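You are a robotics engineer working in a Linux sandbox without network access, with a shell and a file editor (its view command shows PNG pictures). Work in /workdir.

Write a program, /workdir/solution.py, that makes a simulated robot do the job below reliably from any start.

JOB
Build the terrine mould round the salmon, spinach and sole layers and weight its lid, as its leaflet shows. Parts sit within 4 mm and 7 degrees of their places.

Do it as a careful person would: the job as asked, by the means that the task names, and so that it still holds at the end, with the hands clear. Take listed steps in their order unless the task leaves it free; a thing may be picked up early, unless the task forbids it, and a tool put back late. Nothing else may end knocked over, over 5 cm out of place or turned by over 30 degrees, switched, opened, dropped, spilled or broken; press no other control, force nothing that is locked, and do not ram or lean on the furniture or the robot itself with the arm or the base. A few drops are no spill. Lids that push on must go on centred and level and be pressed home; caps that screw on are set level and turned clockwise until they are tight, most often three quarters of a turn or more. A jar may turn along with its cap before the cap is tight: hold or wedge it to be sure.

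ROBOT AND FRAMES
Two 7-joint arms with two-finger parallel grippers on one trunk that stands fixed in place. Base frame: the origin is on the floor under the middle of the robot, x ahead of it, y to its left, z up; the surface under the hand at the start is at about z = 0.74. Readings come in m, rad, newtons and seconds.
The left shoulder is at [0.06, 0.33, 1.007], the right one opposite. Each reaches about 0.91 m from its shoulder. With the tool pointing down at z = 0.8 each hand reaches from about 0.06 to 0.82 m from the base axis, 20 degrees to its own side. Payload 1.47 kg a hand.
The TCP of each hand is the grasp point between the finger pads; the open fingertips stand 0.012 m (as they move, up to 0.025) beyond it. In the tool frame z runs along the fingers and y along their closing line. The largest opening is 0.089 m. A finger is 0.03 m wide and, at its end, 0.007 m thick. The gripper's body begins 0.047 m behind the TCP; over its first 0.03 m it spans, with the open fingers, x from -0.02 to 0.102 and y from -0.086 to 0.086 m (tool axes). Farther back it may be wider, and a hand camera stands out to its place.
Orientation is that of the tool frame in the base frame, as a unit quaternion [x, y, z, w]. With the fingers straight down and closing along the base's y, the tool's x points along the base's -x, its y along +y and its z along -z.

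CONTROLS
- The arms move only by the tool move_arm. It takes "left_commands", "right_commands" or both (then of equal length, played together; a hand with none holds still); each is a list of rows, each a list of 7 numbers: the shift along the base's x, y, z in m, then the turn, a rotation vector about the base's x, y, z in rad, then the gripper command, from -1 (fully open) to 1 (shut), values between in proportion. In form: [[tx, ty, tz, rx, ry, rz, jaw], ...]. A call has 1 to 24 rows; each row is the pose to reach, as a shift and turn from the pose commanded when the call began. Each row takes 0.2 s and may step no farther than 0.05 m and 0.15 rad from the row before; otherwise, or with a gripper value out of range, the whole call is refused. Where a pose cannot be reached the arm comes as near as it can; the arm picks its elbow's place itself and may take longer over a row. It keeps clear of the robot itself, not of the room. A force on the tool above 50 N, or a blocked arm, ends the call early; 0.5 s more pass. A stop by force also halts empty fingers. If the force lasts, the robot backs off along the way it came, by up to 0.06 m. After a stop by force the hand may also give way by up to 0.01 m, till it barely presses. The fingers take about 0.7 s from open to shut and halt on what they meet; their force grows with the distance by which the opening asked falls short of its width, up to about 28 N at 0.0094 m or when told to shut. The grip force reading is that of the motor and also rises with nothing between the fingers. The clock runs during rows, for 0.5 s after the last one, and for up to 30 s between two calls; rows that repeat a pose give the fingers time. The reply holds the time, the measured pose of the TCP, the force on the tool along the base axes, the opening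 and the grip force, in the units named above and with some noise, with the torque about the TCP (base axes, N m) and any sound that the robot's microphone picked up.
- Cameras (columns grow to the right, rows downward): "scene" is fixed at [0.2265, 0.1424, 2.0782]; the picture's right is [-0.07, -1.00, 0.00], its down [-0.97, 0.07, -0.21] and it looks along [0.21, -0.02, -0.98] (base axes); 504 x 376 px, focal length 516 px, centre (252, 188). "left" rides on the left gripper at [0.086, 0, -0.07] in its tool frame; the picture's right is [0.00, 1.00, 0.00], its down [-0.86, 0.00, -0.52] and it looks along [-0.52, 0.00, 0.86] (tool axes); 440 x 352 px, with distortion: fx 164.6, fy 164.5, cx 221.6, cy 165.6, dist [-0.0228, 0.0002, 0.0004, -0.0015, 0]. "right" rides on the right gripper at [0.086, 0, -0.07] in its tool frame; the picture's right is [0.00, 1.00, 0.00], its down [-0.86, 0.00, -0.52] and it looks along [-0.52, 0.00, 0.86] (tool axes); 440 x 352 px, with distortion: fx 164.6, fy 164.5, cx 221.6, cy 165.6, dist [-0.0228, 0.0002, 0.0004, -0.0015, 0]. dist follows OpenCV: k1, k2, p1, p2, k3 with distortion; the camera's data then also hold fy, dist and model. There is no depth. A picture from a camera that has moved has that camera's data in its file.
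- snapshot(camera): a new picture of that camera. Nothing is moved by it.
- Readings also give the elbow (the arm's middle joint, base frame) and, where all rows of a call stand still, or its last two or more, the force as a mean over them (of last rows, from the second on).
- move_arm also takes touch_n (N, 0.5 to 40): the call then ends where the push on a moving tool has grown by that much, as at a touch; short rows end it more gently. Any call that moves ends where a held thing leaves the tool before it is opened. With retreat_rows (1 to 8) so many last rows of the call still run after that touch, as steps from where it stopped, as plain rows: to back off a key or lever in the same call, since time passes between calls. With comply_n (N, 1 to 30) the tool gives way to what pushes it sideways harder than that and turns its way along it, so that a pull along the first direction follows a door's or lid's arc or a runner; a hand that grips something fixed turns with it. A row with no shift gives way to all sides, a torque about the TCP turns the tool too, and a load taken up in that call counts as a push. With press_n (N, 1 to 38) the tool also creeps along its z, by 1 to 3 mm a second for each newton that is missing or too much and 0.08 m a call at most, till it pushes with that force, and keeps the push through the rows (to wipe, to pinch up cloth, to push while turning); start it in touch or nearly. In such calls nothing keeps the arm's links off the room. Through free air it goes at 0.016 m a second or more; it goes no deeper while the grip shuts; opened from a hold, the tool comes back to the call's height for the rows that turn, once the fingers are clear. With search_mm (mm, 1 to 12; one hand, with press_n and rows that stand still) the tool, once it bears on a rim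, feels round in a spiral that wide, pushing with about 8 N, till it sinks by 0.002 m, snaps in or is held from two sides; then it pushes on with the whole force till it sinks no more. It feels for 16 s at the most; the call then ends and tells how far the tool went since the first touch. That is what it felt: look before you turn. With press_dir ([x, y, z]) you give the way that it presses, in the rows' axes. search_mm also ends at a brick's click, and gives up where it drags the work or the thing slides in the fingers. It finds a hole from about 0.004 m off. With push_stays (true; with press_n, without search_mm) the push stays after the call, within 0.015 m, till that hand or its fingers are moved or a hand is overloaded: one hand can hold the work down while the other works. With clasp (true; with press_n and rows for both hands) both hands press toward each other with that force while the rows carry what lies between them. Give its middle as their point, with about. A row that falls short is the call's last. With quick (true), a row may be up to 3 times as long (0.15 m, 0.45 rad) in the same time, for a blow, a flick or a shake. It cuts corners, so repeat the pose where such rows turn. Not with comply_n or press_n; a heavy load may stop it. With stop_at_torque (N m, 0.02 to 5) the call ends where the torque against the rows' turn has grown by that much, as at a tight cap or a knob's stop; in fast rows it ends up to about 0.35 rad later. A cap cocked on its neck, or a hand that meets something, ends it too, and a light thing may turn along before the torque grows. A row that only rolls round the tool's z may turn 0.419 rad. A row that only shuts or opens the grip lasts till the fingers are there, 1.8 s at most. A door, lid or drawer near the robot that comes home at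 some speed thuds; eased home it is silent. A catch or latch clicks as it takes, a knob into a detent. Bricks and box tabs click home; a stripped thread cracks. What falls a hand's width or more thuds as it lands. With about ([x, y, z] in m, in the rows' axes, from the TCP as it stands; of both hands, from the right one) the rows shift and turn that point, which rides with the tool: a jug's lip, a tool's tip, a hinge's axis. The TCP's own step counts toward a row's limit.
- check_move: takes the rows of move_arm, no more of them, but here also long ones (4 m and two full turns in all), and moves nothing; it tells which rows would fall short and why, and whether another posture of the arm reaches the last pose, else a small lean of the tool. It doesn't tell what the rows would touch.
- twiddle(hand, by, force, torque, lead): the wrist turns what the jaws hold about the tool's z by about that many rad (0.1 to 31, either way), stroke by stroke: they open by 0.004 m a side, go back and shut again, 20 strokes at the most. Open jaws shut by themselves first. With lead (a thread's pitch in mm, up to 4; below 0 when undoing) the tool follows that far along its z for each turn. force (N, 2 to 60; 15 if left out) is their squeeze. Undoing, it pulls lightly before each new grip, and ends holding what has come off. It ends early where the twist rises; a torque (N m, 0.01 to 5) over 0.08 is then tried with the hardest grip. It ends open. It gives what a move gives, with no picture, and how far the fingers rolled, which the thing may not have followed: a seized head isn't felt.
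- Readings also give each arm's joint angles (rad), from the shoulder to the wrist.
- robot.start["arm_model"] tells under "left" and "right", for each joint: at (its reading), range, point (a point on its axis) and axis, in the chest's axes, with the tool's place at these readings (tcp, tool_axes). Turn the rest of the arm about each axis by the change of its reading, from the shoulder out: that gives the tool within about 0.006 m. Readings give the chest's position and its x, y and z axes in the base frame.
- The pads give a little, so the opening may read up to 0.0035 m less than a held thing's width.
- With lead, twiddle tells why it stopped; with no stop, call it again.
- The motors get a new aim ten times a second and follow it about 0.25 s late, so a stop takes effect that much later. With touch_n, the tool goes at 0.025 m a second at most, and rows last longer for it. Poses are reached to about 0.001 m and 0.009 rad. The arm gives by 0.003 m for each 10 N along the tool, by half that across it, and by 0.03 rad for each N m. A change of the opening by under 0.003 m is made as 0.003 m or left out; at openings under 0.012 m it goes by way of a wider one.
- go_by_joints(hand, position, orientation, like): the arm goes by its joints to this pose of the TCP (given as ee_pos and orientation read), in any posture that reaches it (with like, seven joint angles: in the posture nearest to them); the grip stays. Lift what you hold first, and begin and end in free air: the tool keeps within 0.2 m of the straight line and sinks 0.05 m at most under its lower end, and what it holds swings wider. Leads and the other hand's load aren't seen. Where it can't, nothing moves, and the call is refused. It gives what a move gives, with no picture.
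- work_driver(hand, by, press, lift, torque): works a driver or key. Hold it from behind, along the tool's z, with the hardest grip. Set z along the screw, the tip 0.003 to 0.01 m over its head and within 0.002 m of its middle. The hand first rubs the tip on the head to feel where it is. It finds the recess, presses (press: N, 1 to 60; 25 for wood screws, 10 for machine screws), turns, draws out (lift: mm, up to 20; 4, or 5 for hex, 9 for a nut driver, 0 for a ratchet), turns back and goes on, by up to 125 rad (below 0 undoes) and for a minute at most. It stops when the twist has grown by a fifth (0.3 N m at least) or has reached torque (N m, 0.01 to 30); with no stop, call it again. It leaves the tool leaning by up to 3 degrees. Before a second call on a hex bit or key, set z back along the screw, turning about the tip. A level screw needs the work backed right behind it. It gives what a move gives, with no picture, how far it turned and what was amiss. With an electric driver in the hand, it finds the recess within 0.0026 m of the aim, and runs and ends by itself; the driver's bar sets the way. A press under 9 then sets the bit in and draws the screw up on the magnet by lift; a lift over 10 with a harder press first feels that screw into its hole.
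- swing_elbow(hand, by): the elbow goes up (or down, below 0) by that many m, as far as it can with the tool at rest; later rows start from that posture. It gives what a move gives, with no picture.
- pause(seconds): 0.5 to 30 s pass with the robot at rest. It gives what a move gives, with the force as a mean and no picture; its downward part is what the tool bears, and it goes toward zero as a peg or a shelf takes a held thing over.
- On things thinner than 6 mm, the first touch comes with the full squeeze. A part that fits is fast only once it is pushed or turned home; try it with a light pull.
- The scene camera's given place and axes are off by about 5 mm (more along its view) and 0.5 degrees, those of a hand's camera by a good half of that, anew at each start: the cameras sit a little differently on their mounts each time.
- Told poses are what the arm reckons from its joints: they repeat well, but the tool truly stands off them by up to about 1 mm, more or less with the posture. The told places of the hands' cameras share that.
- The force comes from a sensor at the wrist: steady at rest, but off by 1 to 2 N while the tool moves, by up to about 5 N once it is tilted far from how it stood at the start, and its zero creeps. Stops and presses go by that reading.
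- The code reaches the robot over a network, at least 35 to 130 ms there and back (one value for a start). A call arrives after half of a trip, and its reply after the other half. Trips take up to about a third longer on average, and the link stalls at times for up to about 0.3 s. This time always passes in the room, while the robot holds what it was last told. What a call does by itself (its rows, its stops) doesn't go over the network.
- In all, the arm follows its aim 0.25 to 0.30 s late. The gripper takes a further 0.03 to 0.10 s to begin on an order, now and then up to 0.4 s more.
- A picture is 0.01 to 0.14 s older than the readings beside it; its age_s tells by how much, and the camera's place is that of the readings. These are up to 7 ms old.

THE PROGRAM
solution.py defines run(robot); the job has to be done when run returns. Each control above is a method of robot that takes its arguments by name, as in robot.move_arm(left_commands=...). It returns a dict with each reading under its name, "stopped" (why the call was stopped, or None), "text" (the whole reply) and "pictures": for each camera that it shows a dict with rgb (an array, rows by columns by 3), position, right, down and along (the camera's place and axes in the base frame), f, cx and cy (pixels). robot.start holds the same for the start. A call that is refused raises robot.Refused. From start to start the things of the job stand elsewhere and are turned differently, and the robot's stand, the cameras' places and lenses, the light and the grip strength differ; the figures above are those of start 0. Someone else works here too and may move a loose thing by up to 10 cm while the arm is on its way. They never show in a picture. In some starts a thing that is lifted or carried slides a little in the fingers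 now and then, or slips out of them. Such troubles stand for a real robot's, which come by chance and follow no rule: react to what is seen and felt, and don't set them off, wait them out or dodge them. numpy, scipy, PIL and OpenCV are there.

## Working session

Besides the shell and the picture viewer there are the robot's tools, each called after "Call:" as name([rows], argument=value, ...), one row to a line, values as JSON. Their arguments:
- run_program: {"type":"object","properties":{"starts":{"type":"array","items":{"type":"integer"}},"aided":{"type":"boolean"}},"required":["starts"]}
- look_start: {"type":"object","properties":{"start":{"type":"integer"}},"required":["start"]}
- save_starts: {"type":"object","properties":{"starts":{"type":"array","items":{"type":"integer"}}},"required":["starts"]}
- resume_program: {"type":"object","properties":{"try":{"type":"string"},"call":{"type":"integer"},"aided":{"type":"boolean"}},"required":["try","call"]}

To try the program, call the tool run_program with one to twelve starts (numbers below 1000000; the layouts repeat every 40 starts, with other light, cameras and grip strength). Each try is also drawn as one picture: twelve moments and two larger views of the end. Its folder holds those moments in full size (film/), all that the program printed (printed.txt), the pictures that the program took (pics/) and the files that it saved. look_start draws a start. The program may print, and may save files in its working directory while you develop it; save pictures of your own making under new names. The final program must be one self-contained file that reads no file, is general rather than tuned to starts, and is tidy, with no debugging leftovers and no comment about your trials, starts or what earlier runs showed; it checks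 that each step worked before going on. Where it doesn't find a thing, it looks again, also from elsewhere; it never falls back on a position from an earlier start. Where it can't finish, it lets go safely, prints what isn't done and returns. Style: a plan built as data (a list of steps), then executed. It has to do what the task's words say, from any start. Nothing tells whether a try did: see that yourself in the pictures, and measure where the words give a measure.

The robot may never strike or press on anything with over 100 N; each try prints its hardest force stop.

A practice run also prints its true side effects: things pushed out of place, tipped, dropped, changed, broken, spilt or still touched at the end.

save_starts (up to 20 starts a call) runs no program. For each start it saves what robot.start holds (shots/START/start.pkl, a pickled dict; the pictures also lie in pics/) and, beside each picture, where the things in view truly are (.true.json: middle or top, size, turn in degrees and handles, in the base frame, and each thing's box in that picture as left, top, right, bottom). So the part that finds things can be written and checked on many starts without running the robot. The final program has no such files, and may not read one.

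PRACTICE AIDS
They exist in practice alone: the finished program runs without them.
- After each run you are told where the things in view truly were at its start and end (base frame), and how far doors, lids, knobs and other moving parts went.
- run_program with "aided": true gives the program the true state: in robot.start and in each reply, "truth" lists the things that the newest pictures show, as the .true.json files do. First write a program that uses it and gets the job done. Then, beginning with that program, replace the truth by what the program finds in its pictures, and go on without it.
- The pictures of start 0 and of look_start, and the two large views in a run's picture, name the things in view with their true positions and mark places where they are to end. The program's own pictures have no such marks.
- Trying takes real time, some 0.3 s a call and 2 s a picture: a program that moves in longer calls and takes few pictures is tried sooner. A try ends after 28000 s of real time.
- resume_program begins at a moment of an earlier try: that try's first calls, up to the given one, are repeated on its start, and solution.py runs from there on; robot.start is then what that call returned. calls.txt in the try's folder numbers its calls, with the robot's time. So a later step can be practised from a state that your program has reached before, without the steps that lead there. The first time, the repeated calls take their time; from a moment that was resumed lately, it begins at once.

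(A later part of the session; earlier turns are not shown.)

```bash
cd /workdir && cat build.py && cat src/a_geometry.py src/b_parts.py
```

```text
import glob,sys
final=sys.argv[1:]==['final']
s=''.join(open(f).read() for f in sorted(glob.glob('/workdir/src/[a-y]_*.py')))
if final: s=''.join(l for l in s.splitlines(True) if not l.rstrip().endswith('# DEV'))
else:
    for f in sys.argv[1:]: s+='\n'+open(f).read()
    s+=open('/workdir/src/z_dev.py').read()
compile(s,'solution.py','exec')
open('/workdir/solution.py','w').write(s); print(len(s.splitlines()),'lines')
"""Builds the terrine mould as its leaflet shows. Lengths are in mm, angles in rad."""
import contextlib
import functools
import heapq
import itertools
import math
from dataclasses import dataclass, replace

import cv2
import numpy as np
from scipy.spatial.transform import Rotation

TABLE = 740.0   # height of the counter
HIGH = 945.0    # an empty hand travels at this height
WIDEST = 88.8   # opening of the fingers
SQUARE = math.pi / 2
DOWN = np.diag([-1.0, 1.0, -1.0, 1.0])


# ---------------------------------------------------------------- frames and shapes

def frame(shift=(0, 0, 0), turn=(0, 0, 0)):
    result = np.eye(4)
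    result[:3, :3] = Rotation.from_rotvec(turn).as_matrix()
    result[:3, 3] = shift
    return result


def level(x=0.0, y=0.0, z=0.0, yaw=0.0):
    return frame((x, y, z), (0, 0, yaw))


def inverse(pose):
    return np.linalg.inv(pose)


def apply(pose, points):
    return points @ pose[:3, :3].T + pose[:3, 3]


def turn_of(matrix):
    return Rotation.from_matrix(matrix[:3, :3]).as_rotvec()


def heading(pose):
    return math.atan2(pose[1, 0], pose[0, 0])


def raised(pose, height):
    return level(z=height) @ pose


def between(start, end, share):
    step = inverse(start) @ end
    return start @ frame(step[:3, 3] * share, turn_of(step) * share)


def wrapped(angle, period=2 * math.pi):
    return (angle + period / 2) % period - period / 2


def unit(vectors):
    return vectors / (np.linalg.norm(vectors, axis=-1, keepdims=True) + 1e-9)


def dot(a, b):
    return (a * b).sum(-1)


class Shape:
    """Convex solids (face normals, face offsets, corners) and points along their edges.

    An edge point is a place, the piece of edge it stands for, the normals of its two faces and its rounding.
    """

    def __init__(self, solids=(), places=np.zeros((0, 3)), ways=np.zeros((0, 3, 3)), roundings=np.zeros(0)):
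        self.solids, self.places, self.ways, self.roundings = list(solids), places, ways, roundings

    def __add__(self, other):
        return Shape(self.solids + other.solids, np.concatenate([self.places, other.places]),
                     np.concatenate([self.ways, other.ways]), np.concatenate([self.roundings, other.roundings]))

    def at(self, pose):
        turn, shift = pose[:3, :3], pose[:3, 3]
        solids = [(normals @ turn.T, offsets + normals @ turn.T @ shift, apply(pose, corners))
                  for normals, offsets, corners in self.solids]
        return Shape(solids, apply(pose, self.places), self.ways @ turn.T, self.roundings)

    @property
    def middle(self):
        return (self.places.min(0) + self.places.max(0)) / 2

    def distance(self, points):
        result = np.full(len(points), 1e3)
        for normals, offsets, _ in self.solids:
            result = np.minimum(result, (points @ normals.T - offsets).max(1))
        return result

    def hides(self, points, eye, margin):
        hidden = np.zeros(len(points), bool)
        for normals, offsets, _ in self.solids:
            room = offsets + margin - points @ normals.T
            rate = (eye - points) @ normals.T + 1e-9
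            enter = np.where(rate < 0, room / rate, 0).max(1)
            leave = np.where(rate > 0, room / rate, 1).min(1)
            hidden |= np.maximum(enter, 0) < leave
        return hidden

    def outline(self, eye, soft=False):
        """The edge points that face the eye: where they appear, and their pieces of edge. Soft adds rounded creases."""
        along, one, two = self.ways.transpose(1, 0, 2)
        facing_one, facing_two = dot(eye - self.places, one), dot(eye - self.places, two)
        contour = facing_one * facing_two < 0
        crease = (facing_one > 0) & (facing_two > 0) & (dot(one, two) < 0.5) & (soft | (self.roundings < 1.5))
        keep = (contour | crease) & ~self.hides(self.places, eye, -0.05)
        bulge = unit(one * np.where(contour, abs(facing_two), 1)[:, None]
                     + two * np.where(contour, abs(facing_one), 1)[:, None])
        places = self.places + self.roundings[:, None] * (bulge - one - two)
        return places[keep], along[keep]


def prism(ring, foot, top, rounding):
    """An upright solid over a ring of corners given anticlockwise."""
    up = np.array([0.0, 0.0, 1.0])
    low, high = (np.c_[ring, np.full(len(ring), z)] for z in (foot, top))
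    sides = unit(np.cross(np.roll(low, -1, 0) - low, up))
    places, ways, roundings = [], [], []
    for k in range(len(ring)):
        for start, end, one, two in ((low[k - 1], low[k], sides[k - 1], -up), (high[k - 1], high[k], sides[k - 1], up),
                                     (low[k], high[k], sides[k - 1], sides[k])):
            length = np.linalg.norm(end - start)
            count = max(round(length / 4), round(1.4 * math.sqrt(length))) if one @ sides[k] < 0.5 else round(length / 4 + 0.5)
            places += [start + (end - start) * (i + 0.5) / count for i in range(count)]
            ways += [[(end - start) / max(count, 1), one, two]] * count
            roundings += [rounding if one @ two < 0.5 else 0.0] * count
    solid = np.vstack([sides, up, -up]), np.r_[dot(sides, low), top, -foot], np.vstack([low, high])
    return Shape([solid], np.array(places), np.array(ways), np.array(roundings))


def box(x, y, half_x, half_y, foot, top, rounding=0.4):
    return prism(np.array([(1, 1), (-1, 1), (-1, -1), (1, -1)]) * (half_x, half_y) + (x, y), foot, top, rounding)


def cylinder(x, y, radius, foot, top, sides=24):
    angles = np.arange(sides) * 2 * math.pi / sides
    ring = np.c_[np.cos(angles), np.sin(angles)] * radius / math.cos(math.pi / sides)
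    return prism(ring + (x, y), foot, top, 0.4)


def union(shapes):
    return sum(shapes, Shape())


def pair(shape):
    return shape + shape.at(level(yaw=math.pi))


def fingertip(opening):
    """How far the fingertips stand beyond the TCP."""
    return math.sqrt(55 ** 2 - (opening / 2 - 8.93) ** 2) - 30.04


def fingers(opening):
    """The fingers in the tool frame."""
    half, tip = opening / 2, fingertip(opening)
    return pair(box(0, half + 3.5, 15, 3.5, tip - 18, tip) + box(0, half + 6, 15, 6, tip - 42, tip - 18)
                + box(0, half + 13, 15, 9, tip - 56, tip - 40) + box(0, half + 21, 12, 13, -47, min(tip - 56, -46)))


CAMERA_MOUNT = frame((86.2, 0, -70), (0, -0.5435, 0)) @ level(yaw=SQUARE)
HAND_BODY = box(41, 0, 61, 86, -110, -47) + box(0, 0, 45, 55, -260, -77)


# ---------------------------------------------------------------- the parts and the plan

@dataclass(frozen=True, eq=False)
class Hold:
    """A way to take a part between the pads."""
    face: np.ndarray      # on the part: top and middle of the gripped faces, z up, y along the closing line
    width: float
    depth: float          # how far the fingertips reach down from there
    room: float = 20.0    # how much wider the fingers are as they come
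    squeeze: float = 0.0  # the opening asked
    cost: float = 0.0
    short: float = 0.0    # how far over its seat the part has to be let go
    feel: bool = False    # whether the fingertips go on down to what the part lies on
    lean: float = 0.0     # how far the fingers come in askew, and so tip the part as they shut


@dataclass(frozen=True, eq=False)
class Kind:
    name: str
    shape: Shape          # the origin is the middle of its foot
    colour: tuple         # log of red/green, blue/green and brightness against the counter; then their spreads
    holds: tuple = ()
    foot: float = TABLE   # height of what it stands on at first
    turns: int = 2        # in how many turns about its z it looks the same
    sketch: Shape = None  # the edges to search for, where they differ from the shape's
    held: Shape = None    # its shape in the fingers, where that differs
    falls: tuple = ()     # the turns about its x in which it may lie, other than upright
    rescues: tuple = ()   # holds by which one hand takes it from there and offers it to the other


def sideways(x, y, z, yaw=0.0):
    """The faces for holds from either side of a part."""
    return [frame((x, y * side, z), (-side * SQUARE, 0, 0)) @ level(yaw=yaw) for side in (1, -1)]


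def layer(name, colour):
    holds = tuple(Hold(level(z=17), 48, depth, 13, 44.5, cost) for depth, cost in ((14.5, 0), (10.5, 2)))
    return Kind(name, box(0, 0, 68, 24, 0, 17, rounding=2.2), colour, holds, TABLE + 4,
                held=box(0, 0, 68, 23.3, 0, 17, rounding=2.2))


CREAM, STEEL = (0, -0.03, 0.2, 0.06, 0.07, 0.25), (0, 0, 0.2, 0.08, 0.1, 0.6)
ANY_COLOUR = (0, 0, 0, 1, 1, 2)
SALMON = layer("salmon layer", (0.36, -0.29, -0.15, 0.15, 0.13, 0.3))
SPINACH = layer("spinach layer", (-0.22, -0.37, -0.78, 0.12, 0.15, 0.35))
SOLE = layer("sole layer", CREAM)
BASE = Kind("base", box(0, 0, 105, 50, 0, 8) + box(0, 0, 68, 26.4, 8, 18) + pair(box(0, 36.5, 62, 4.5, 8, 18))
            + pair(box(96, 0, 4, 41, 8, 18)), CREAM)
LONG_WALL = Kind("long wall", box(0, 0, 91, 2, 0, 74) + pair(union(box(x, y, 1.5, 2, 0, 74) for x in (70.2, 78.8) for y in (-4, 4))),
                 STEEL, tuple(Hold(level(x, z=74), 4, depth, cost=abs(x) / 8 + cost, short=depth - 11)
                              for x in (0, -25, 25, -45, 45) for depth, cost in ((17, 0), (11, 20))),
                 TABLE + 8, sketch=box(0, 0, 91, 2, 0, 74), falls=(SQUARE / 2, SQUARE),
                 rescues=tuple(Hold(face, 74, depth, 14, cost=cost, feel=depth < 7) for x in (-45, -25, 0, 25, 45)
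                               for face in sideways(x, 2, 37) for depth, cost in ((12, 0), (6, 2))))
END_WALL = Kind("end wall", box(0, 0, 26, 2, 0, 74), STEEL,
                (Hold(level(z=74), 4, 23, short=12), Hold(level(z=74), 4, 11, cost=20),
                 Hold(level(z=74, yaw=SQUARE), 52, 15, 10, cost=7, short=16.5),
                 *(Hold(level(x, z=74), 4, 15, cost=22, short=16) for x in (-14, 14))),
                TABLE + 8, falls=(SQUARE / 2, SQUARE),
                rescues=tuple(Hold(face, width, depth, 9, cost=cost + more, feel=depth < 8)
                              for width, cost, place in [(52, abs(z - 37) / 12, (0, 2, z, SQUARE)) for z in (-2, 8, 22, 37, 52, 66, 76)]
                              + [(74, abs(x) / 7, (x, 2, 37)) for x in (-28, -20, 20, 28)]
                              for face in sideways(*place) for depth, more in ((12, 0), (7, 2), (3.6, 5))))
CLAMP = Kind("clamp", box(0, 0, 39, 6, 22.5, 34, rounding=1.2) + pair(box(35.5, 0, 3.5, 2, 0, 22.5)),
             (-0.27, 0.38, -0.45, 0.14, 0.17, 0.35),
             (*(Hold(level(z=34), 12, depth, cost=cost + 60 * abs(lean), lean=lean)
                for depth, cost in ((21, 0), (14, 3)) for lean in (0, -0.08, 0.08, -0.16, 0.16)),
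              Hold(level(z=34, yaw=SQUARE), 78, 18, 10.8, cost=7),
              *(Hold(level(x, z=34), 12, 10, cost=12) for x in (-20, 20))),
             falls=(SQUARE, math.pi),
             rescues=(*(Hold(face, 78, 10, 10.8) for face in sideways(0, 6, 24, SQUARE)),
                      *(Hold(face, 11.5, 8, 12, cost=3) for x in (-14, 14) for face in sideways(x, 6, 28.25)),
                      Hold(DOWN @ level(yaw=SQUARE), 78, 19, 10.8),
                      *(Hold(level(x, z=22.5) @ DOWN, 12, 8, 12, cost=3) for x in (-14, 14))))
LID = Kind("lid", box(0, 0, 66.5, 25, 0, 10) + box(0, 0, 4, 15, 10, 38) + pair(cylinder(37.5, 0, 4, 10, 30, 12)), CREAM,
           (Hold(level(z=38, yaw=SQUARE), 8, 24),))
WEIGHT = Kind("weight", cylinder(0, 0, 19, 0, 30), (0, 0.03, -1.1, 0.08, 0.08, 0.4),
              tuple(Hold(level(z=30, yaw=k * math.pi / 8), 38, depth, 16, cost=cost)
                    for k in range(8) for depth, cost in ((23, 0), (16, 3))),
              turns=16, falls=(SQUARE,),
              rescues=tuple(Hold(face, width, depth, 14, cost=cost) for width, yaw, depth, cost in
                            ((30, 0, 27, 0), (38, SQUARE, 27, 0), (30, 0, 14, 3)) for face in sideways(0, 19, 15, yaw)))
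RACK_SLOTS = ((LONG_WALL, level(0, 24, 8)), (LONG_WALL, level(0, 72, 8)), (END_WALL, level(45, -24, 8)), (END_WALL, level(-45, -24, 8)))
RACK = Kind("rack", box(0, 0, 100, 95, 0, 8) + union(box(x, y, 12, 9.5, 8, 20) for x in (-45, 45) for y in (-24, 24, 72))
            + union(box(x, -72, 42, 9.5, 8, 20) for x in (-53, 53)), (0.18, -0.27, -0.5, 0.07, 0.09, 0.3), turns=1,
            sketch=box(0, 0, 100, 95, 0, 8) + union((kind.sketch or kind.shape).at(slot) for kind, slot in RACK_SLOTS))
TRAY = Kind("tray", box(0, 0, 90, 125, 0, 4) + pair(box(88, 0, 2, 125, 4, 9) + box(0, 123, 86, 2, 4, 9)),
            (-0.15, 0.25, -0.9, 0.15, 0.2, 0.4), sketch=box(0, 0, 90, 125, 0, 9))


@dataclass(frozen=True, eq=False)
class Step:
    kind: Kind
    places: tuple                  # on the base
    entries: tuple = ()            # heights over its place at which the part meets a narrow opening
    guides: Kind = None            # the parts that form that opening
    tolerance: tuple = (2.5, 2.5, 2.0, 0.05)   # along its x, y and z, and its turn
    sidle: tuple = (level(),)      # offsets from its place: the first for the way down, the others before the last entry


LAYERS = (SALMON, SPINACH, SOLE)
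# A long wall comes down clear of the layers; then its rib hooks round their ends and draws them into line.
HOOK = (level(3, 2.5), level(3, 0.2, yaw=-0.031), level(-0.5, 0.2, yaw=-0.031))
PLAN = [
    Step(SALMON, (level(z=18),), tolerance=(1.5, 1.2, 2.5, 0.02)),
    Step(SPINACH, (level(z=35),), tolerance=(1.5, 1.2, 2.5, 0.02)),
    Step(SOLE, (level(z=52),), tolerance=(1.5, 1.2, 2.5, 0.02)),
    Step(LONG_WALL, (level(0, 29.1, 8), level(0, -29.1, 8, math.pi)), entries=(61, 10), tolerance=(2, 2, 2, 0.028), sidle=HOOK),
    Step(END_WALL, (level(74.5, 0, 8, SQUARE), level(-74.5, 0, 8, SQUARE)), entries=(74,), guides=LONG_WALL),
    Step(CLAMP, (level(74.5, 0, 60, SQUARE), level(-74.5, 0, 60, SQUARE)), entries=(22,), guides=LONG_WALL),
    Step(LID, (level(z=69),), entries=(25, 13), guides=LONG_WALL),
    Step(WEIGHT, (level(37.5, 0, 79), level(-37.5, 0, 79)), entries=(20,), guides=LID),
]
```

Call:
run_program(starts=[120,121,130,131,99,103,104,105])

```text
start 120: the program ran to its end; ended at 672 s after 398 calls; force stops 0; side effects: none; picture: runs/025_start120/film.png
truly, at the start (base frame, m): mould base middle [0.581, 0.084, 0.749], turned -94.0 degrees; long wall middle [0.608, 0.348, 0.785], turned -102.0 degrees; end wall middle [0.57, 0.402, 0.785], turned -102.0 degrees; wall clamp middle [0.429, 0.221, 0.757], turned -28.0 degrees; long wall middle [0.655, 0.339, 0.785], turned -102.0 degrees; end wall middle [0.552, 0.314, 0.785], turned -102.0 degrees; wall clamp middle [0.493, 0.288, 0.761], turned 179.0 degrees; salmon layer middle [0.553, -0.154, 0.752], turned -82.0 degrees; spinach layer middle [0.63, -0.143, 0.752], turned -82.0 degrees; sole layer middle [0.476, -0.166, 0.752], turned -82.0 degrees; press lid middle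 [0.445, 0.064, 0.759], turned -83.0 degrees; press weight middle [0.689, 0.167, 0.755], turned -133.0 degrees; press weight middle [0.702, 0.099, 0.755], turned 13.0 degrees; fillet tray middle [0.553, -0.154, 0.744], turned -82.0 degrees; draining rack middle [0.585, 0.353, 0.75], turned -102.0 degrees; wire rack middle [0.456, 0.59, 0.755], turned -90.0 degrees
truly, at the end (base frame, m): mould base middle [0.581, 0.084, 0.749], turned -94.0 degrees; long wall middle [0.552, 0.086, 0.785], turned 86.0 degrees; end wall middle [0.577, 0.01, 0.785], turned 176.0 degrees; wall clamp middle [0.586, 0.158, 0.817], turned 87.0 degrees; long wall middle [0.61, 0.082, 0.785], turned -93.0 degrees; end wall middle [0.586, 0.159, 0.785], turned 176.0 degrees; wall clamp middle [0.577, 0.009, 0.817], turned 86.0 degrees; press lid middle [0.581, 0.085, 0.827], turned -93.0 degrees; press weight middle [0.584, 0.123, 0.833], turned 118.0 degrees; press weight middle [0.579, 0.047, 0.833], turned -73.0 degrees; wire rack middle [0.456, 0.59, 0.755], turned -90.0 degrees; draining rack middle [0.585, 0.353, 0.75], turned -102.0 degrees; press ram middle [0.611, -0.628, 0.789], turned -90.0 degrees; fillet tray middle [0.553, -0.154, 0.744], turned -82.0 degrees
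The mould is built.

start 121: the program ran to its end; ended at 706 s after 403 calls; force stops 0; side effects: none; picture: runs/025_start121/film.png
truly, at the start (base frame, m): mould base middle [0.623, -0.115, 0.749], turned -101.0 degrees; long wall middle [0.543, 0.127, 0.785], turned -92.0 degrees; end wall middle [0.497, 0.173, 0.785], turned -92.0 degrees; wall clamp middle [0.453, -0.021, 0.757], turned -99.0 degrees; long wall middle [0.591, 0.125, 0.785], turned -92.0 degrees; end wall middle [0.494, 0.083, 0.785], turned -92.0 degrees; wall clamp middle [0.373, -0.043, 0.757], turned -9.0 degrees; salmon layer middle [0.624, -0.373, 0.752], turned -89.0 degrees; spinach layer middle [0.702, -0.371, 0.752], turned -89.0 degrees; sole layer middle [0.546, -0.374, 0.752], turned -89.0 degrees; press lid middle [0.461, -0.151, 0.759], turned -21.0 degrees; press weight middle [0.704, 0.192, 0.755], turned 85.0 degrees; press weight middle [0.672, 0.063, 0.755], turned 33.0 degrees; draining rack middle [0.519, 0.128, 0.75], turned -92.0 degrees; wire rack middle [0.456, 0.39, 0.755], turned -90.0 degrees; drip plate middle [0.616, 0.395, 0.757], turned -90.0 degrees
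truly, at the end (base frame, m): mould base middle [0.623, -0.115, 0.749], turned -101.0 degrees; long wall middle [0.594, -0.11, 0.785], turned 79.0 degrees; end wall middle [0.609, -0.189, 0.785], turned 169.0 degrees; wall clamp middle [0.636, -0.042, 0.817], turned 79.0 degrees; long wall middle [0.651, -0.121, 0.785], turned -101.0 degrees; end wall middle [0.636, -0.042, 0.785], turned -10.0 degrees; wall clamp middle [0.609, -0.188, 0.817], turned 79.0 degrees; press lid middle [0.623, -0.115, 0.827], turned 79.0 degrees; press weight middle [0.631, -0.078, 0.833], turned -8.0 degrees; press weight middle [0.616, -0.151, 0.833], turned -37.0 degrees; wood chip cup middle [0.424, 0.537, 0.75], turned -90.0 degrees; wire rack middle [0.456, 0.39, 0.755], turned -90.0 degrees; spirit burner middle [0.506, 0.537, 0.758], turned -90.0 degrees; drip plate middle [0.616, 0.395, 0.757], turned -90.0 degrees; fillet tray middle [0.624, -0.373, 0.744], turned -89.0 degrees; smoker stand middle [0.636, 0.635, 0.777], turned -90.0 degrees
The mould is built.

start 130: the program ran to its end; ended at 648 s after 394 calls; force stops 0; side effects: none; picture: runs/025_start130/film.png
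truly, at the start (base frame, m): mould base middle [0.525, 0.016, 0.749], turned -75.0 degrees; long wall middle [0.528, 0.281, 0.785], turned -102.0 degrees; end wall middle [0.491, 0.335, 0.785], turned -102.0 degrees; wall clamp middle [0.382, 0.137, 0.757], turned -88.0 degrees; long wall middle [0.575, 0.271, 0.785], turned -102.0 degrees; end wall middle [0.472, 0.247, 0.785], turned -102.0 degrees; wall clamp middle [0.348, 0.248, 0.757], turned -156.0 degrees; salmon layer middle [0.452, -0.221, 0.752], turned -90.0 degrees; spinach layer middle [0.53, -0.22, 0.752], turned -90.0 degrees; sole layer middle [0.374, -0.221, 0.752], turned -90.0 degrees; press lid middle [0.381, 0.018, 0.759], turned 90.0 degrees; press weight middle [0.657, 0.253, 0.755], turned -171.0 degrees; press weight middle [0.671, -0.069, 0.755], turned 77.0 degrees; fillet tray middle [0.452, -0.221, 0.744], turned -90.0 degrees; draining rack middle [0.505, 0.286, 0.75], turned -102.0 degrees
truly, at the end (base frame, m): mould base middle [0.525, 0.016, 0.749], turned -75.0 degrees; long wall middle [0.497, 0.008, 0.785], turned 104.0 degrees; end wall middle [0.543, -0.057, 0.785], turned -165.0 degrees; wall clamp middle [0.507, 0.088, 0.817], turned 105.0 degrees; long wall middle [0.553, 0.023, 0.785], turned -75.0 degrees; end wall middle [0.506, 0.088, 0.785], turned -165.0 degrees; wall clamp middle [0.544, -0.057, 0.817], turned -75.0 degrees; press lid middle [0.525, 0.016, 0.827], turned 105.0 degrees; press weight middle [0.534, -0.021, 0.833], turned -81.0 degrees; press weight middle [0.515, 0.052, 0.833], turned 31.0 degrees; wire rack middle [0.406, 0.54, 0.755], turned -90.0 degrees; drip plate middle [0.566, 0.545, 0.757], turned -90.0 degrees; wood chip cup middle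 [0.374, 0.687, 0.75], turned -90.0 degrees; draining rack middle [0.505, 0.286, 0.75], turned -102.0 degrees; fillet tray middle [0.452, -0.221, 0.744], turned -90.0 degrees; press ram middle [0.561, -0.678, 0.789], turned -90.0 degrees
The mould is built.

start 131: the program ran to its end; ended at 683 s after 402 calls; force stops 0; side effects: none; picture: runs/025_start131/film.png
truly, at the start (base frame, m): mould base middle [0.572, -0.118, 0.749], turned -81.0 degrees; long wall middle [0.57, 0.115, 0.785], turned -90.0 degrees; end wall middle [0.522, 0.16, 0.785], turned -90.0 degrees; wall clamp middle [0.402, 0.2, 0.757], turned -44.0 degrees; long wall middle [0.618, 0.115, 0.785], turned -90.0 degrees; end wall middle [0.522, 0.07, 0.785], turned -90.0 degrees; wall clamp middle [0.414, 0.054, 0.757], turned 114.0 degrees; salmon layer middle [0.57, -0.371, 0.752], turned -89.0 degrees; spinach layer middle [0.648, -0.369, 0.752], turned -89.0 degrees; sole layer middle [0.492, -0.373, 0.752], turned -89.0 degrees; press lid middle [0.418, -0.087, 0.759], turned 105.0 degrees; press weight middle [0.697, -0.095, 0.755], turned -141.0 degrees; press weight middle [0.706, 0.049, 0.755], turned 69.0 degrees; draining rack middle [0.546, 0.115, 0.75], turned -90.0 degrees; wire rack middle [0.456, 0.39, 0.755], turned -90.0 degrees; fillet tray middle [0.57, -0.371, 0.744], turned -89.0 degrees
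truly, at the end (base frame, m): mould base middle [0.572, -0.118, 0.749], turned -81.0 degrees; long wall middle [0.601, -0.114, 0.785], turned -81.0 degrees; end wall middle [0.583, -0.192, 0.785], turned -171.0 degrees; wall clamp middle [0.584, -0.192, 0.817], turned -81.0 degrees; long wall middle [0.543, -0.123, 0.785], turned 99.0 degrees; end wall middle [0.561, -0.044, 0.785], turned -171.0 degrees; wall clamp middle [0.561, -0.045, 0.817], turned -81.0 degrees; press lid middle [0.572, -0.118, 0.827], turned 99.0 degrees; press weight middle [0.578, -0.156, 0.833], turned -35.0 degrees; press weight middle [0.567, -0.081, 0.833], turned -26.0 degrees; wood chip cup middle [0.424, 0.537, 0.75], turned -90.0 degrees; wire rack middle [0.456, 0.39, 0.755], turned -90.0 degrees; spirit burner middle [0.506, 0.537, 0.758], turned -90.0 degrees; fillet tray middle [0.57, -0.371, 0.744], turned -89.0 degrees; drip plate middle [0.616, 0.395, 0.757], turned -90.0 degrees
The mould is built.

start 99: the program ran to its end; ended at 934 s after 511 calls; force stops 0; side effects: none; picture: runs/025_start99/film.png
truly, at the start (base frame, m): mould base middle [0.586, 0.075, 0.749], turned -90.0 degrees; long wall middle [0.653, 0.348, 0.785], turned -88.0 degrees; end wall middle [0.603, 0.391, 0.785], turned -88.0 degrees; wall clamp middle [0.423, 0.359, 0.757], turned -33.0 degrees; long wall middle [0.701, 0.349, 0.785], turned -88.0 degrees; end wall middle [0.606, 0.301, 0.785], turned -88.0 degrees; wall clamp middle [0.49, 0.142, 0.757], turned -21.0 degrees; salmon layer middle [0.62, -0.177, 0.752], turned -93.0 degrees; spinach layer middle [0.698, -0.18, 0.752], turned -93.0 degrees; sole layer middle [0.542, -0.173, 0.752], turned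 -93.0 degrees; press lid middle [0.42, 0.11, 0.759], turned -81.0 degrees; press weight middle [0.72, 0.096, 0.755], turned 139.0 degrees; press weight middle [0.693, -0.037, 0.755], turned -112.0 degrees; draining rack middle [0.629, 0.347, 0.75], turned -88.0 degrees; fillet tray middle [0.62, -0.177, 0.744], turned -93.0 degrees; wire rack middle [0.456, 0.59, 0.755], turned -90.0 degrees
truly, at the end (base frame, m): mould base middle [0.586, 0.075, 0.749], turned -90.0 degrees; long wall middle [0.557, 0.075, 0.785], turned 90.0 degrees; end wall middle [0.587, 0.0, 0.785], turned -180.0 degrees; wall clamp middle [0.586, 0.149, 0.817], turned 90.0 degrees; long wall middle [0.615, 0.075, 0.785], turned -90.0 degrees; end wall middle [0.586, 0.149, 0.785], turned -180.0 degrees; wall clamp middle [0.586, 0.0, 0.817], turned -90.0 degrees; press lid middle [0.586, 0.075, 0.827], turned -90.0 degrees; press weight middle [0.586, 0.112, 0.833], turned -123.0 degrees; press weight middle [0.586, 0.037, 0.833], turned 169.0 degrees; wire rack middle [0.456, 0.59, 0.755], turned -90.0 degrees; drip plate middle [0.616, 0.595, 0.757], turned -90.0 degrees; press ram middle [0.611, -0.628, 0.789], turned -90.0 degrees; draining rack middle [0.629, 0.347, 0.75], turned -88.0 degrees; spirit burner middle [0.506, 0.737, 0.758], turned -90.0 degrees
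Once more: the right arm was stopped: stopped in row 3 (right hand): the held thing left the tool; the commanded pose is now the measured one
Once more: the spinach layer is not where it was
Once more: the right arm was stopped: stopped in row 4 (right hand): the held thing left the tool; the commanded pose is now the measured one
The mould is built.

start 103: the program ran to its end; ended at 658 s after 395 calls; force stops 0; side effects: none; picture: runs/025_start103/film.png
truly, at the start (base frame, m): mould base middle [0.527, 0.084, 0.749], turned 93.0 degrees; long wall middle [0.52, 0.315, 0.785], turned -90.0 degrees; end wall middle [0.472, 0.36, 0.785], turned -90.0 degrees; wall clamp middle [0.337, 0.19, 0.757], turned -103.0 degrees; long wall middle [0.568, 0.315, 0.785], turned -90.0 degrees; end wall middle [0.472, 0.27, 0.785], turned -90.0 degrees; wall clamp middle [0.325, 0.056, 0.757], turned -165.0 degrees; salmon layer middle [0.488, -0.135, 0.752], turned -89.0 degrees; spinach layer middle [0.566, -0.133, 0.752], turned -89.0 degrees; sole layer middle [0.41, -0.136, 0.752], turned -89.0 degrees; press lid middle [0.399, 0.071, 0.759], turned -106.0 degrees; press weight middle [0.635, 0.352, 0.755], turned -162.0 degrees; press weight middle [0.646, 0.141, 0.755], turned -88.0 degrees; fillet tray middle [0.488, -0.135, 0.744], turned -89.0 degrees; draining rack middle [0.496, 0.315, 0.75], turned -90.0 degrees
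truly, at the end (base frame, m): mould base middle [0.527, 0.084, 0.749], turned 93.0 degrees; long wall middle [0.499, 0.082, 0.785], turned 93.0 degrees; end wall middle [0.533, 0.009, 0.785], turned -176.0 degrees; wall clamp middle [0.532, 0.009, 0.817], turned -86.0 degrees; long wall middle [0.556, 0.086, 0.785], turned -87.0 degrees; end wall middle [0.523, 0.158, 0.785], turned -177.0 degrees; wall clamp middle [0.524, 0.158, 0.817], turned -87.0 degrees; press lid middle [0.527, 0.085, 0.827], turned -87.0 degrees; press weight middle [0.529, 0.048, 0.833], turned -61.0 degrees; press weight middle [0.525, 0.123, 0.833], turned 14.0 degrees; wire rack middle [0.406, 0.59, 0.755], turned -90.0 degrees; draining rack middle [0.496, 0.315, 0.75], turned -90.0 degrees; drip plate middle [0.566, 0.595, 0.757], turned -90.0 degrees; press ram middle [0.561, -0.628, 0.789], turned -90.0 degrees; strainer basket middle [0.681, -0.584, 0.781], turned -90.0 degrees; fillet tray middle [0.488, -0.135, 0.744], turned -89.0 degrees
The mould is built.

start 104: the program ran to its end; ended at 677 s after 401 calls; force stops 0; side effects: none; picture: runs/025_start104/film.png
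truly, at the start (base frame, m): mould base middle [0.644, 0.025, 0.749], turned -93.0 degrees; long wall middle [0.615, 0.274, 0.785], turned -91.0 degrees; end wall middle [0.568, 0.32, 0.785], turned -91.0 degrees; wall clamp middle [0.449, 0.361, 0.757], turned 148.0 degrees; long wall middle [0.663, 0.273, 0.785], turned -91.0 degrees; end wall middle [0.566, 0.23, 0.785], turned -91.0 degrees; wall clamp middle [0.432, 0.233, 0.757], turned 164.0 degrees; salmon layer middle [0.629, -0.195, 0.752], turned -94.0 degrees; spinach layer middle [0.707, -0.201, 0.752], turned -94.0 degrees; sole layer middle [0.551, -0.19, 0.752], turned -94.0 degrees; press lid middle [0.493, 0.056, 0.759], turned -124.0 degrees; press weight middle [0.781, 0.001, 0.755], turned 170.0 degrees; press weight middle [0.776, 0.132, 0.755], turned 74.0 degrees; draining rack middle [0.591, 0.275, 0.75], turned -91.0 degrees; wire rack middle [0.506, 0.54, 0.755], turned -90.0 degrees; drip plate middle [0.666, 0.545, 0.757], turned -90.0 degrees
truly, at the end (base frame, m): mould base middle [0.644, 0.025, 0.749], turned -93.0 degrees; long wall middle [0.615, 0.027, 0.785], turned 87.0 degrees; end wall middle [0.64, -0.049, 0.785], turned 177.0 degrees; wall clamp middle [0.648, 0.1, 0.817], turned -93.0 degrees; long wall middle [0.673, 0.023, 0.785], turned 87.0 degrees; end wall middle [0.649, 0.099, 0.785], turned 177.0 degrees; wall clamp middle [0.64, -0.05, 0.817], turned -94.0 degrees; press lid middle [0.645, 0.025, 0.827], turned -93.0 degrees; press weight middle [0.643, -0.013, 0.833], turned 84.0 degrees; press weight middle [0.647, 0.062, 0.833], turned 162.0 degrees; wire rack middle [0.506, 0.54, 0.755], turned -90.0 degrees; wood chip cup middle [0.474, 0.687, 0.75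], turned -90.0 degrees; spirit burner middle [0.556, 0.687, 0.758], turned -90.0 degrees; draining rack middle [0.591, 0.275, 0.75], turned -91.0 degrees; drip plate middle [0.666, 0.545, 0.757], turned -90.0 degrees; press ram middle [0.661, -0.678, 0.789], turned -90.0 degrees
The mould is built.

start 105: the program ran to its end; ended at 683 s after 404 calls; force stops 0; side effects: none; picture: runs/025_start105/film.png
truly, at the start (base frame, m): mould base middle [0.643, -0.022, 0.749], turned -97.0 degrees; long wall middle [0.617, 0.243, 0.785], turned -101.0 degrees; end wall middle [0.579, 0.296, 0.785], turned -101.0 degrees; wall clamp middle [0.439, 0.139, 0.757], turned -155.0 degrees; long wall middle [0.664, 0.233, 0.785], turned -101.0 degrees; end wall middle [0.561, 0.208, 0.785], turned -101.0 degrees; wall clamp middle [0.508, 0.138, 0.761], turned 149.0 degrees; salmon layer middle [0.581, -0.243, 0.752], turned -89.0 degrees; spinach layer middle [0.659, -0.241, 0.752], turned -89.0 degrees; sole layer middle [0.503, -0.244, 0.752], turned -89.0 degrees; press lid middle [0.495, -0.008, 0.759], turned -91.0 degrees; press weight middle [0.75, 0.082, 0.755], turned -66.0 degrees; press weight middle [0.764, 0.001, 0.755], turned -30.0 degrees; draining rack middle [0.593, 0.248, 0.75], turned -101.0 degrees; fillet tray middle [0.581, -0.243, 0.744], turned -89.0 degrees; wire rack middle [0.506, 0.49, 0.755], turned -90.0 degrees
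truly, at the end (base frame, m): mould base middle [0.643, -0.022, 0.749], turned -97.0 degrees; long wall middle [0.614, -0.019, 0.785], turned 83.0 degrees; end wall middle [0.635, -0.096, 0.785], turned 173.0 degrees; wall clamp middle [0.635, -0.096, 0.817], turned -97.0 degrees; long wall middle [0.672, -0.026, 0.785], turned 83.0 degrees; end wall middle [0.653, 0.052, 0.785], turned 173.0 degrees; wall clamp middle [0.653, 0.051, 0.817], turned -96.0 degrees; press lid middle [0.643, -0.022, 0.827], turned -97.0 degrees; press weight middle [0.639, -0.06, 0.833], turned -155.0 degrees; press weight middle [0.647, 0.015, 0.833], turned -97.0 degrees; wire rack middle [0.506, 0.49, 0.755], turned -90.0 degrees; wood chip cup middle [0.474, 0.637, 0.75], turned -90.0 degrees; spirit burner middle [0.556, 0.637, 0.758], turned -90.0 degrees; drip plate middle [0.666, 0.495, 0.757], turned -90.0 degrees; fillet tray middle [0.581, -0.243, 0.744], turned -89.0 degrees; draining rack middle [0.593, 0.248, 0.75], turned -101.0 degrees
The mould is built.
```

```bash
cd /workdir && cat src/c_vision.py src/d_arm.py
```

```text
# ---------------------------------------------------------------- seeing

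def camera_pose(picture):
    pose = np.eye(4)
    axes = np.array([picture["right"], picture["down"], picture["along"]]).T
    pose[:3, :3] = Rotation.from_matrix(axes).as_matrix()
    pose[:3, 3] = np.array(picture["position"]) * 1000
    return pose


def sample(image, pixels):
    pixels = pixels.astype(np.float32)
    return cv2.remap(image, pixels[..., 0], pixels[..., 1], cv2.INTER_LINEAR)


class View:
    """A picture from a hand's camera."""

    def __init__(self, picture, arm):
        self.lens, self.arm = picture, arm
        self.tool = camera_pose(picture) @ inverse(CAMERA_MOUNT)
        self.image = picture["rgb"].astype(np.float32)
        smooth = cv2.GaussianBlur(self.image, (0, 0), 0.5)
        self.slopes = [cv2.Scharr(smooth, -1, 1 - axis, axis, scale=1 / 32) for axis in (0, 1)]
        self.clear = np.zeros(self.image.shape[:2], np.uint8)
        self.clear[3:284, 3:-3] = 1
        for _, _, corners in fingers(arm.opening).solids:
            hull = cv2.convexHull(self.project(apply(self.tool, corners)).round().astype(np.int32))
            cv2.fillConvexPoly(self.clear, hull, 0)
        self.clear = cv2.erode(self.clear, np.ones((3, 3), np.uint8))

    @property
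    def camera(self):
        return self.tool @ self.arm.mount

    def project(self, points):
        x, y, depth = np.moveaxis(apply(inverse(self.camera), points), -1, 0)
        x, y = x / np.maximum(depth, 1e-3), y / np.maximum(depth, 1e-3)
        k1, k2, p1, p2, k3 = self.lens["dist"]
        square = np.minimum(x * x + y * y, 5.0)
        scale = 1 + square * (k1 + square * (k2 + square * k3))
        u = self.lens["f"] * (x * scale + 2 * p1 * x * y + p2 * (square + 2 * x * x)) + self.lens["cx"] - 0.5
        v = self.lens["fy"] * (y * scale + p1 * (square + 2 * y * y) + 2 * p2 * x * y) + self.lens["cy"] - 0.5
        return np.where((square < 5.0)[..., None], np.stack([u, v], -1), -100.0)

    def shows(self, pixels):
        column, row = np.moveaxis(pixels.round().astype(int), -1, 0)
        return self.clear[np.clip(row, 0, self.clear.shape[0] - 1), np.clip(column, 0, self.clear.shape[1] - 1)] > 0

    def likeness(self, colour):
        """Per pixel, how near it comes to a colour that is given against that of the counter."""
        logs = np.log(self.image + 12)
        tints = np.dstack([logs[..., 0] - logs[..., 1], logs[..., 2] - logs[..., 1], logs.mean(2)])
        seen = tints[self.clear > 0]
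        counter = np.median(seen[seen[:, 2] > np.median(seen[:, 2])], axis=0)
        misses = (tints - counter - colour[:3]) / colour[3:]
        return np.exp(-0.5 * dot(misses, misses)).astype(np.float32)

    def profiles(self, shape, others, offsets, soft=False):
        """For each edge point in sight: its place, its weight, the pixels it crosses per mm, and the contrast across it."""
        eye = self.camera[:3, 3]
        places, pieces = shape.outline(eye, soft)
        pixels = self.project(places)
        tangent = self.project(places + pieces / 2) - self.project(places - pieces / 2)
        length = np.linalg.norm(tangent, axis=1)
        keep = self.shows(pixels) & (length > 0.3) & ~others.hides(places, eye, 0.3)
        places, pixels, tangent, weights = places[keep], pixels[keep], unit(tangent[keep]), np.minimum(length[keep] / 2, 1)
        if not len(places):
            return places, weights, places, np.zeros((0, len(offsets)))
        normal = tangent[:, ::-1] * (-1, 1)
        rates = np.stack([dot(self.project(places + step) - pixels, normal) * 10 for step in np.eye(3) / 10], 1)
        line = pixels[:, None] + normal[:, None] * offsets[:, None]
        dx, dy = (sum(sample(slope, line + k * tangent[:, None]) for k in (-0.8, 0, 0.8)) / 3 for slope in self.slopes)
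        across, beside = (np.linalg.norm(dx * way[:, :1, None] + dy * way[:, 1:, None], axis=2) for way in (normal, tangent))
        return places, weights, rates, np.maximum(across - 0.5 * beside, 0) * self.shows(line)


def leverage(places, rates, pivot):
    """Pixels crossed per shift along, and turn about, the axes of the pivot."""
    return np.hstack([rates @ pivot[:3, :3], np.cross(places - pivot[:3, 3], rates) @ pivot[:3, :3]])


def sweep(lever, weights, contrast, offsets, now, reach):
    """The step, in spreads, that lays most edge points on edges of the picture."""
    telling = weights * np.sqrt(dot(lever @ np.linalg.inv(lever.T @ lever + 30 * np.eye(len(now))), lever))
    worth = contrast / (contrast + 5) * (telling / telling.mean())[:, None]
    rows = np.arange(len(lever))

    def best(steps):
        columns = np.clip(((steps @ lever.T - offsets[0]) / (offsets[1] - offsets[0])).round(), 0, len(offsets) - 1)
        return steps[np.argmax(worth[rows, columns.astype(int)].mean(1) - 0.004 * dot(now + steps, now + steps))]

    step = best(np.random.default_rng(0).normal(size=(2500, lever.shape[1])) * reach * np.linspace(0, 1, 2500)[:, None] ** 0.4)
    for way in list(np.linalg.eigh(lever.T @ lever)[1].T[::-1]) * 2:
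        step = best(step + np.sinh(np.linspace(-3, 3, 101))[:, None] * reach / 5 * way)
    return step


def refine(lever, weights, contrast, offsets, now, radius):
    """A robust least-squares step, in spreads, toward the nearest edges; and the share of points that lie on one."""
    left, middle, right = contrast[:, :-2], contrast[:, 1:-1], contrast[:, 2:]
    peaks = np.where((middle > left) & (middle >= right), middle * np.exp(-2 * (offsets[1:-1] / radius) ** 2), 0)
    rows, columns = np.arange(len(lever)), peaks.argmax(1)
    left, middle, right = left[rows, columns], middle[rows, columns], right[rows, columns]
    miss = offsets[columns + 1] + (offsets[1] - offsets[0]) / 2 * (left - right) / np.minimum(left + right - 2 * middle, -1e-6)
    trust = np.clip((middle - 2) / 8, 0, 1) * (peaks.max(1) > 0.1)
    step = np.zeros(lever.shape[1])
    for _ in range(6):
        pull = weights * trust / (1 + ((miss - lever @ step) / (0.3 * radius)) ** 2) ** 2
        step = np.linalg.solve(lever.T @ (lever * pull[:, None]) + np.eye(len(step)), lever.T @ (pull * miss) - now)
    return step, np.average((trust > 0.1) & (abs(miss - lever @ step) < 0.8), weights=weights)


def fit(shape, pose, views, others, spread, mount_spread=None):
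    """Lays the shape's edges on those of the pictures. Returns its pose and the share of edge points seen.

    The spread tells how far the pose may be off along and about level axes through the middle of its foot.
    With mount_spread, the place of the camera on its hand is corrected too.
    """
    pivot = level(*apply(pose, shape.middle)[:2], apply(pose, shape.places)[:, 2].min(), heading(pose))
    spreads = np.r_[spread, () if mount_spread is None else mount_spread]
    now, found, share = np.zeros(len(spreads)), pose, 0.0
    for reach, radius in ((1.0, 30), (0.4, 12), (0, 3), (0, 2), (0, 2)):
        offsets = np.arange(-radius - 1, radius + 1.1, 0.5)
        parts = []
        for view in views:
            places, weights, rates, contrast = view.profiles(shape.at(found), others, offsets, soft=reach > 0)
            lever = np.hstack([leverage(places, rates, pivot), -leverage(places, rates, view.camera)])
            parts.append((lever[:, :len(spreads)] * spreads, weights, contrast))
        edges = [np.concatenate(values) for values in zip(*parts)]
        if len(edges[0]) < 12:
            return pose, 0.0
        if reach:
            step = sweep(*edges, offsets, now, reach)
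        else:
            step, share = refine(*edges, offsets, now, radius)
        now += step
        found = pivot @ frame(*(now * spreads)[:6].reshape(2, 3)) @ inverse(pivot) @ pose
        if mount_spread is not None:
            views[0].arm.mount = views[0].arm.mount @ frame(*(step * spreads)[6:].reshape(2, 3))
    return found, share


def best_fit(shape, poses, views, others, spread):
    return max((fit(shape, pose, views, others, spread) for pose in poses), key=lambda match: match[1])


def slide_scores(shape, pose, view, others, drops):
    """How well the picture shows the shape lower than the pose by each of these lengths."""
    scores = []
    for drop in drops:
        _, weights, rates, contrast = view.profiles(shape.at(raised(pose, -drop)), others, np.array([-0.4, 0, 0.4, -1.6, 1.6]))
        peak = np.maximum(contrast[:, :3].max(1) - contrast[:, 3:].mean(1), 0)
        telling = weights * np.minimum(abs(rates[:, 2]), 0.5) ** 2
        scores.append((telling * peak / (peak + 4)).sum() / (telling.sum() + 0.5))
    return np.array(scores)


def plan_maps(views, likenesses, ground):
    """The pictures laid on a level grid: edge direction (cosine and sine of twice its angle) and likeness of colour."""
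    total, weights = 0.0, 0.02
    for view, likeness in zip(views, likenesses):
        pixels = view.project(ground)
        flat = cv2.GaussianBlur(np.log(sample(view.image, pixels) + 30), (0, 0), 0.6)
        dx, dy = (cv2.Scharr(flat, -1, axis, 1 - axis, scale=1 / 32) for axis in (0, 1))
        power = dot(dx, dx) + dot(dy, dy) + 0.025 ** 2
        maps = np.dstack([(dot(dx, dx) - dot(dy, dy)) / power, 2 * dot(dx, dy) / power, sample(likeness, pixels)])
        rays = view.camera[:3, 3] - ground
        weight = cv2.erode(view.shows(pixels).astype(np.uint8), np.ones((3, 3))) * (rays[..., 2] ** 2 / dot(rays, rays)) ** 2
        total, weights = total + maps * weight[..., None], weights + weight[..., None]
    maps = cv2.GaussianBlur((total / weights).astype(np.float32), (0, 0), 0.7)
    maps[..., :2] -= 0.7 * cv2.GaussianBlur(maps, (0, 0), 5)[..., :2]
    return maps.transpose(2, 0, 1).copy()


def search(kind, rest, views, area, taken):
    """Yields (score, pose), best first, where the area (x from, x to, y from, y to) looks like the thing from above."""
    shape = (kind.sketch or kind.shape).at(rest)
    upper = shape.ways[:, 1:, 2].max(1) > 0.1
    tops = Shape(shape.solids, shape.places[upper], shape.ways[upper], shape.roundings[upper])
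    places, along = tops.outline(np.array([0, 0, 1e5]))
    places, along = (values[::len(places) // 60 or 1] for values in (places, unit(along)))
    cell, span = 2.0, np.linalg.norm(places[:, :2], axis=1).max()
    border, inset = math.ceil(span / cell), 0.85 if span > 120 else 0.6
    xs, ys = (np.arange(area[k] - border * cell, area[k + 1] + border * cell, cell) for k in (0, 2))
    grid = np.stack(np.meshgrid(xs, ys, indexing="ij"), -1)
    likenesses = [view.likeness(kind.colour) for view in views]
    heights, crosswise = (places[:, 2] / 4).round(), (abs(along[:, 1]) > 0.7).astype(int)
    maps = {z: plan_maps(views, likenesses, np.dstack([grid, np.full(grid.shape[:2], places[heights == z, 2].mean())]))
            for z in set(heights)}
    spots = grid[border:-border, border:-border]
    best, best_yaw = np.zeros((2, *spots.shape[:2]))

    def shifted(layer, place):
        i, j = (border + round(value / cell) for value in place[:2])
        return layer[i:i + len(spots), j:j + spots.shape[1]]

    for yaw in np.arange(0, 2 * math.pi / (kind.turns if rest[2, 2] > 0.999 else 1), 5 / span):
        edges, colour = np.zeros((2, *best.shape), np.float32), np.zeros(best.shape, np.float32)
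        for place, way, z, group in zip(apply(level(yaw=yaw), places), along, heights, crosswise):
            twice = 2 * (math.atan2(way[1], way[0]) + yaw)
            edges[group] -= math.cos(twice) * shifted(maps[z][0], place) + math.sin(twice) * shifted(maps[z][1], place)
            colour += shifted(maps[z][2], place * inset)
        weaker = (edges / np.bincount(crosswise)[:, None, None].astype(np.float32)).min(0)
        score = (edges.sum(0) / len(places) + weaker) / 2 * np.sqrt(colour / len(places))
        best_yaw[score > best] = yaw
        best = np.maximum(best, score)
    spots, best, best_yaw = spots.reshape(-1, 2), best.ravel(), best_yaw.ravel()
    for z in np.linspace(shape.places[:, 2].min() + 3, shape.places[:, 2].max() - 3, 3):
        best[taken.distance(np.c_[spots, np.full(len(spots), z)]) < 2] = 0
    while best.max() > 0:
        k = best.argmax()
        yield best[k], level(*spots[k], 0, best_yaw[k]) @ rest
        best[np.linalg.norm(spots - spots[k], axis=1) < 25] = 0


# ---------------------------------------------------------------- the arms

class Trouble(Exception):
    """A step went wrong in a way that another attempt may mend."""


class Defeat(Exception):
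    """The job cannot be finished."""


class Arm:
    def __init__(self, robot, name):
        self.robot, self.name, self.side = robot, name, 1 if name == "left" else -1
        self.shoulder = np.array(robot.start["chest position"]) * 1000 + (60, 330 * self.side, 0)
        self.mount = CAMERA_MOUNT
        self.bias = np.zeros(3)   # what the readings lack against the camera's data
        self.asked = WIDEST
        self.read(robot.start)
        self.aimed = self.pose    # the pose commanded, which the rows of a call count from

    def read(self, reply):
        self.pose = frame(np.array(reply[self.name + "_ee_pos"]) * 1000 + self.bias,
                          Rotation.from_quat(reply[self.name + "_orientation"]).as_rotvec())
        self.opening = reply[self.name + "_grip_width"] * 1000
        self.squeeze = reply[self.name + "_gripper_force"]
        self.force = np.array(reply[self.name + "_contact_force"])  # DEV
        self.reply = reply  # DEV

    def look(self):
        view = View(self.robot.snapshot(camera=self.name)["pictures"][self.name], self)
        LOG('  off', view.tool[:3, 3] - self.aimed[:3, 3], (turn_of(view.tool @ inverse(self.aimed)) * 1e3).round().astype(int))  # DEV
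        self.bias = self.bias + (view.tool[:3, 3] - self.pose[:3, 3]) / 2
        self.pose, self.aimed = view.tool, between(self.aimed, view.tool, 0.75)
        return view

    def wrist(self, pose):
        return pose[:3, 3] - 246.8 * pose[:3, 2] - self.shoulder

    def slack(self, pose):
        """How much farther the arm could stretch."""
        wrist, axis = self.wrist(pose), pose[:3, 2]
        return 649 - np.linalg.norm(wrist - 76 * unit(wrist - axis * (wrist @ axis)))

    def bearing(self, pose):
        x, y, _ = self.wrist(pose)
        return math.atan2(y, x)

    def roll(self, pose):
        """The last joint's angle, counted from the camera facing the shoulder; it cannot pass through zero."""
        return self.side * (math.atan2(-pose[0, 1], pose[1, 1]) - self.bearing(pose)) % (2 * math.pi)

    def within_reach(self, pose):
        while self.slack(pose) < 1.5:
            pose = level(*-unit(self.wrist(pose)[:2])) @ pose
        return pose

    def over(self, x, y, z, roll, lean=0.0):
        """A pose that points down, with the fingers leaning away from the shoulder by so much."""
        bearing = math.atan2(y - self.shoulder[1], x - self.shoulder[0])
        return self.within_reach(level(x, y, z, bearing) @ frame(turn=(0, -lean, 0)) @ level(yaw=self.side * roll) @ DOWN)

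    def across(self, pose, height):
        """A pose that has the camera over the middle of a long thing, with its ends to the left and right."""
        poses = [level(*pose[:2, 3], height, heading(pose) + turn) @ DOWN @ level(-75) for turn in (SQUARE, -SQUARE)]
        return self.within_reach(min(poses, key=lambda pose: (not 0.4 < self.roll(pose) < 5.9, -self.slack(pose))))

    def play(self, poses, touch=None):
        """Goes through the poses. Returns whether a touch ended the move."""
        for first in range(0, len(poses), 20):
            start, goals = self.aimed, poses[first:first + 20]
            rows = [[*(goal[:3, 3] - start[:3, 3]) / 1000, *turn_of(goal @ inverse(start)), 1 - 2 * self.asked / WIDEST] for goal in goals]
            options = {self.name + "_commands": np.array(rows).tolist()} | ({"touch_n": touch} if touch else {})
            reply = self.robot.move_arm(**options)
            self.read(reply)
            LOG('  move', self.name[0], len(rows), goals[-1][:3, 3], 'err', self.pose[:3, 3] - goals[-1][:3, 3], (turn_of(self.pose @ inverse(goals[-1])) * 1e3).round().astype(int), 'F', self.force, 'w %.1f/%.1f' % (self.opening, self.squeeze), 't', reply['clock'], (reply['stopped'] or '')[:90].replace('the force on the tool changed by as much as was asked', 'TOUCH'), *re.findall('(?i)sound.*|heard.*|.*short.*', reply['text']))  # DEV
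            touched = "as much as was asked" in (reply["stopped"] or "")
            self.aimed = goals[-1]
            if touched:
                way = goals[-1][:3, 3] - start[:3, 3]
                self.aimed = between(start, goals[-1], (self.pose[:3, 3] - start[:3, 3]) @ way / (way @ way + 1e-6))
            elif reply["stopped"] or np.linalg.norm((self.pose - self.aimed) * (100, 100, 100, 1)) > 4:
                self.aimed = self.pose
            if reply["stopped"] and not touched:
                raise Trouble(f"the {self.name} arm was stopped: {reply['stopped']}")
            if touched:
                return True
        return False

    def move(self, goal, stride=35.0, touch=None):
        """Goes straight to the goal, turning the way that the last joint allows."""
        start = self.aimed
        swing = self.side * (self.roll(goal) - self.roll(start)) + self.bearing(goal) - self.bearing(start)
        swing = swing if np.linalg.norm(turn_of(goal @ inverse(start))) > 0.3 else 0.0
        lean = turn_of(level(yaw=-swing) @ goal @ inverse(start))
        shift = goal[:3, 3] - start[:3, 3]
        count = math.ceil(max(np.linalg.norm(shift) / stride, (abs(swing) + np.linalg.norm(lean)) / 0.12, 1))
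        poses = []
        for share in np.arange(1, count + 1) / count:
            pose = level(yaw=swing * share) @ frame(turn=lean * share) @ start
            pose[:3, 3] = start[:3, 3] + shift * share
            poses.append(self.within_reach(pose))
        return self.play(poses + poses[-1:], touch)

    def lift(self, height, stride):
        self.move(raised(self.aimed, height), stride)

    def rise(self, height, stride=25.0):
        if self.pose[2, 3] < height - 2:
            self.lift(height - self.pose[2, 3], stride)

    def travel(self, goal):
        """Takes the hand over everything to the goal, and the arm into its usual posture."""
        self.rise(HIGH)
        above = self.within_reach(raised(goal, max(HIGH - goal[2, 3], 0)))
        like = [-self.side * self.bearing(above), 0.2, 0, 1.9, 0, 1.2, self.roll(above) - math.pi]
        try:
            self.read(self.robot.go_by_joints(hand=self.name, position=(above[:3, 3] / 1000).tolist(),
                                              orientation=Rotation.from_matrix(above[:3, :3]).as_quat().tolist(), like=like))
            self.aimed = self.pose
            LOG('  joints', self.name[0], above[:3, 3], 'err', self.pose[:3, 3] - above[:3, 3], 'q', np.array(self.reply[self.name + '_joint angles']), 't', self.reply['clock'], self.reply['stopped'] or '')  # DEV
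        except self.robot.Refused as refusal:
            LOG('  REFUSED', refusal)  # DEV
            self.move(above)
        if goal[2, 3] < HIGH:
            self.move(goal)

    def set_opening(self, opening):
        self.asked = min(opening, WIDEST)
        self.play([self.aimed] * 2)

    def park(self):
        if np.linalg.norm(self.pose[:3, 3] - (360, 460 * self.side, 1000)) > 20:
            self.travel(self.over(360, 460 * self.side, 1000, 0.6))
```

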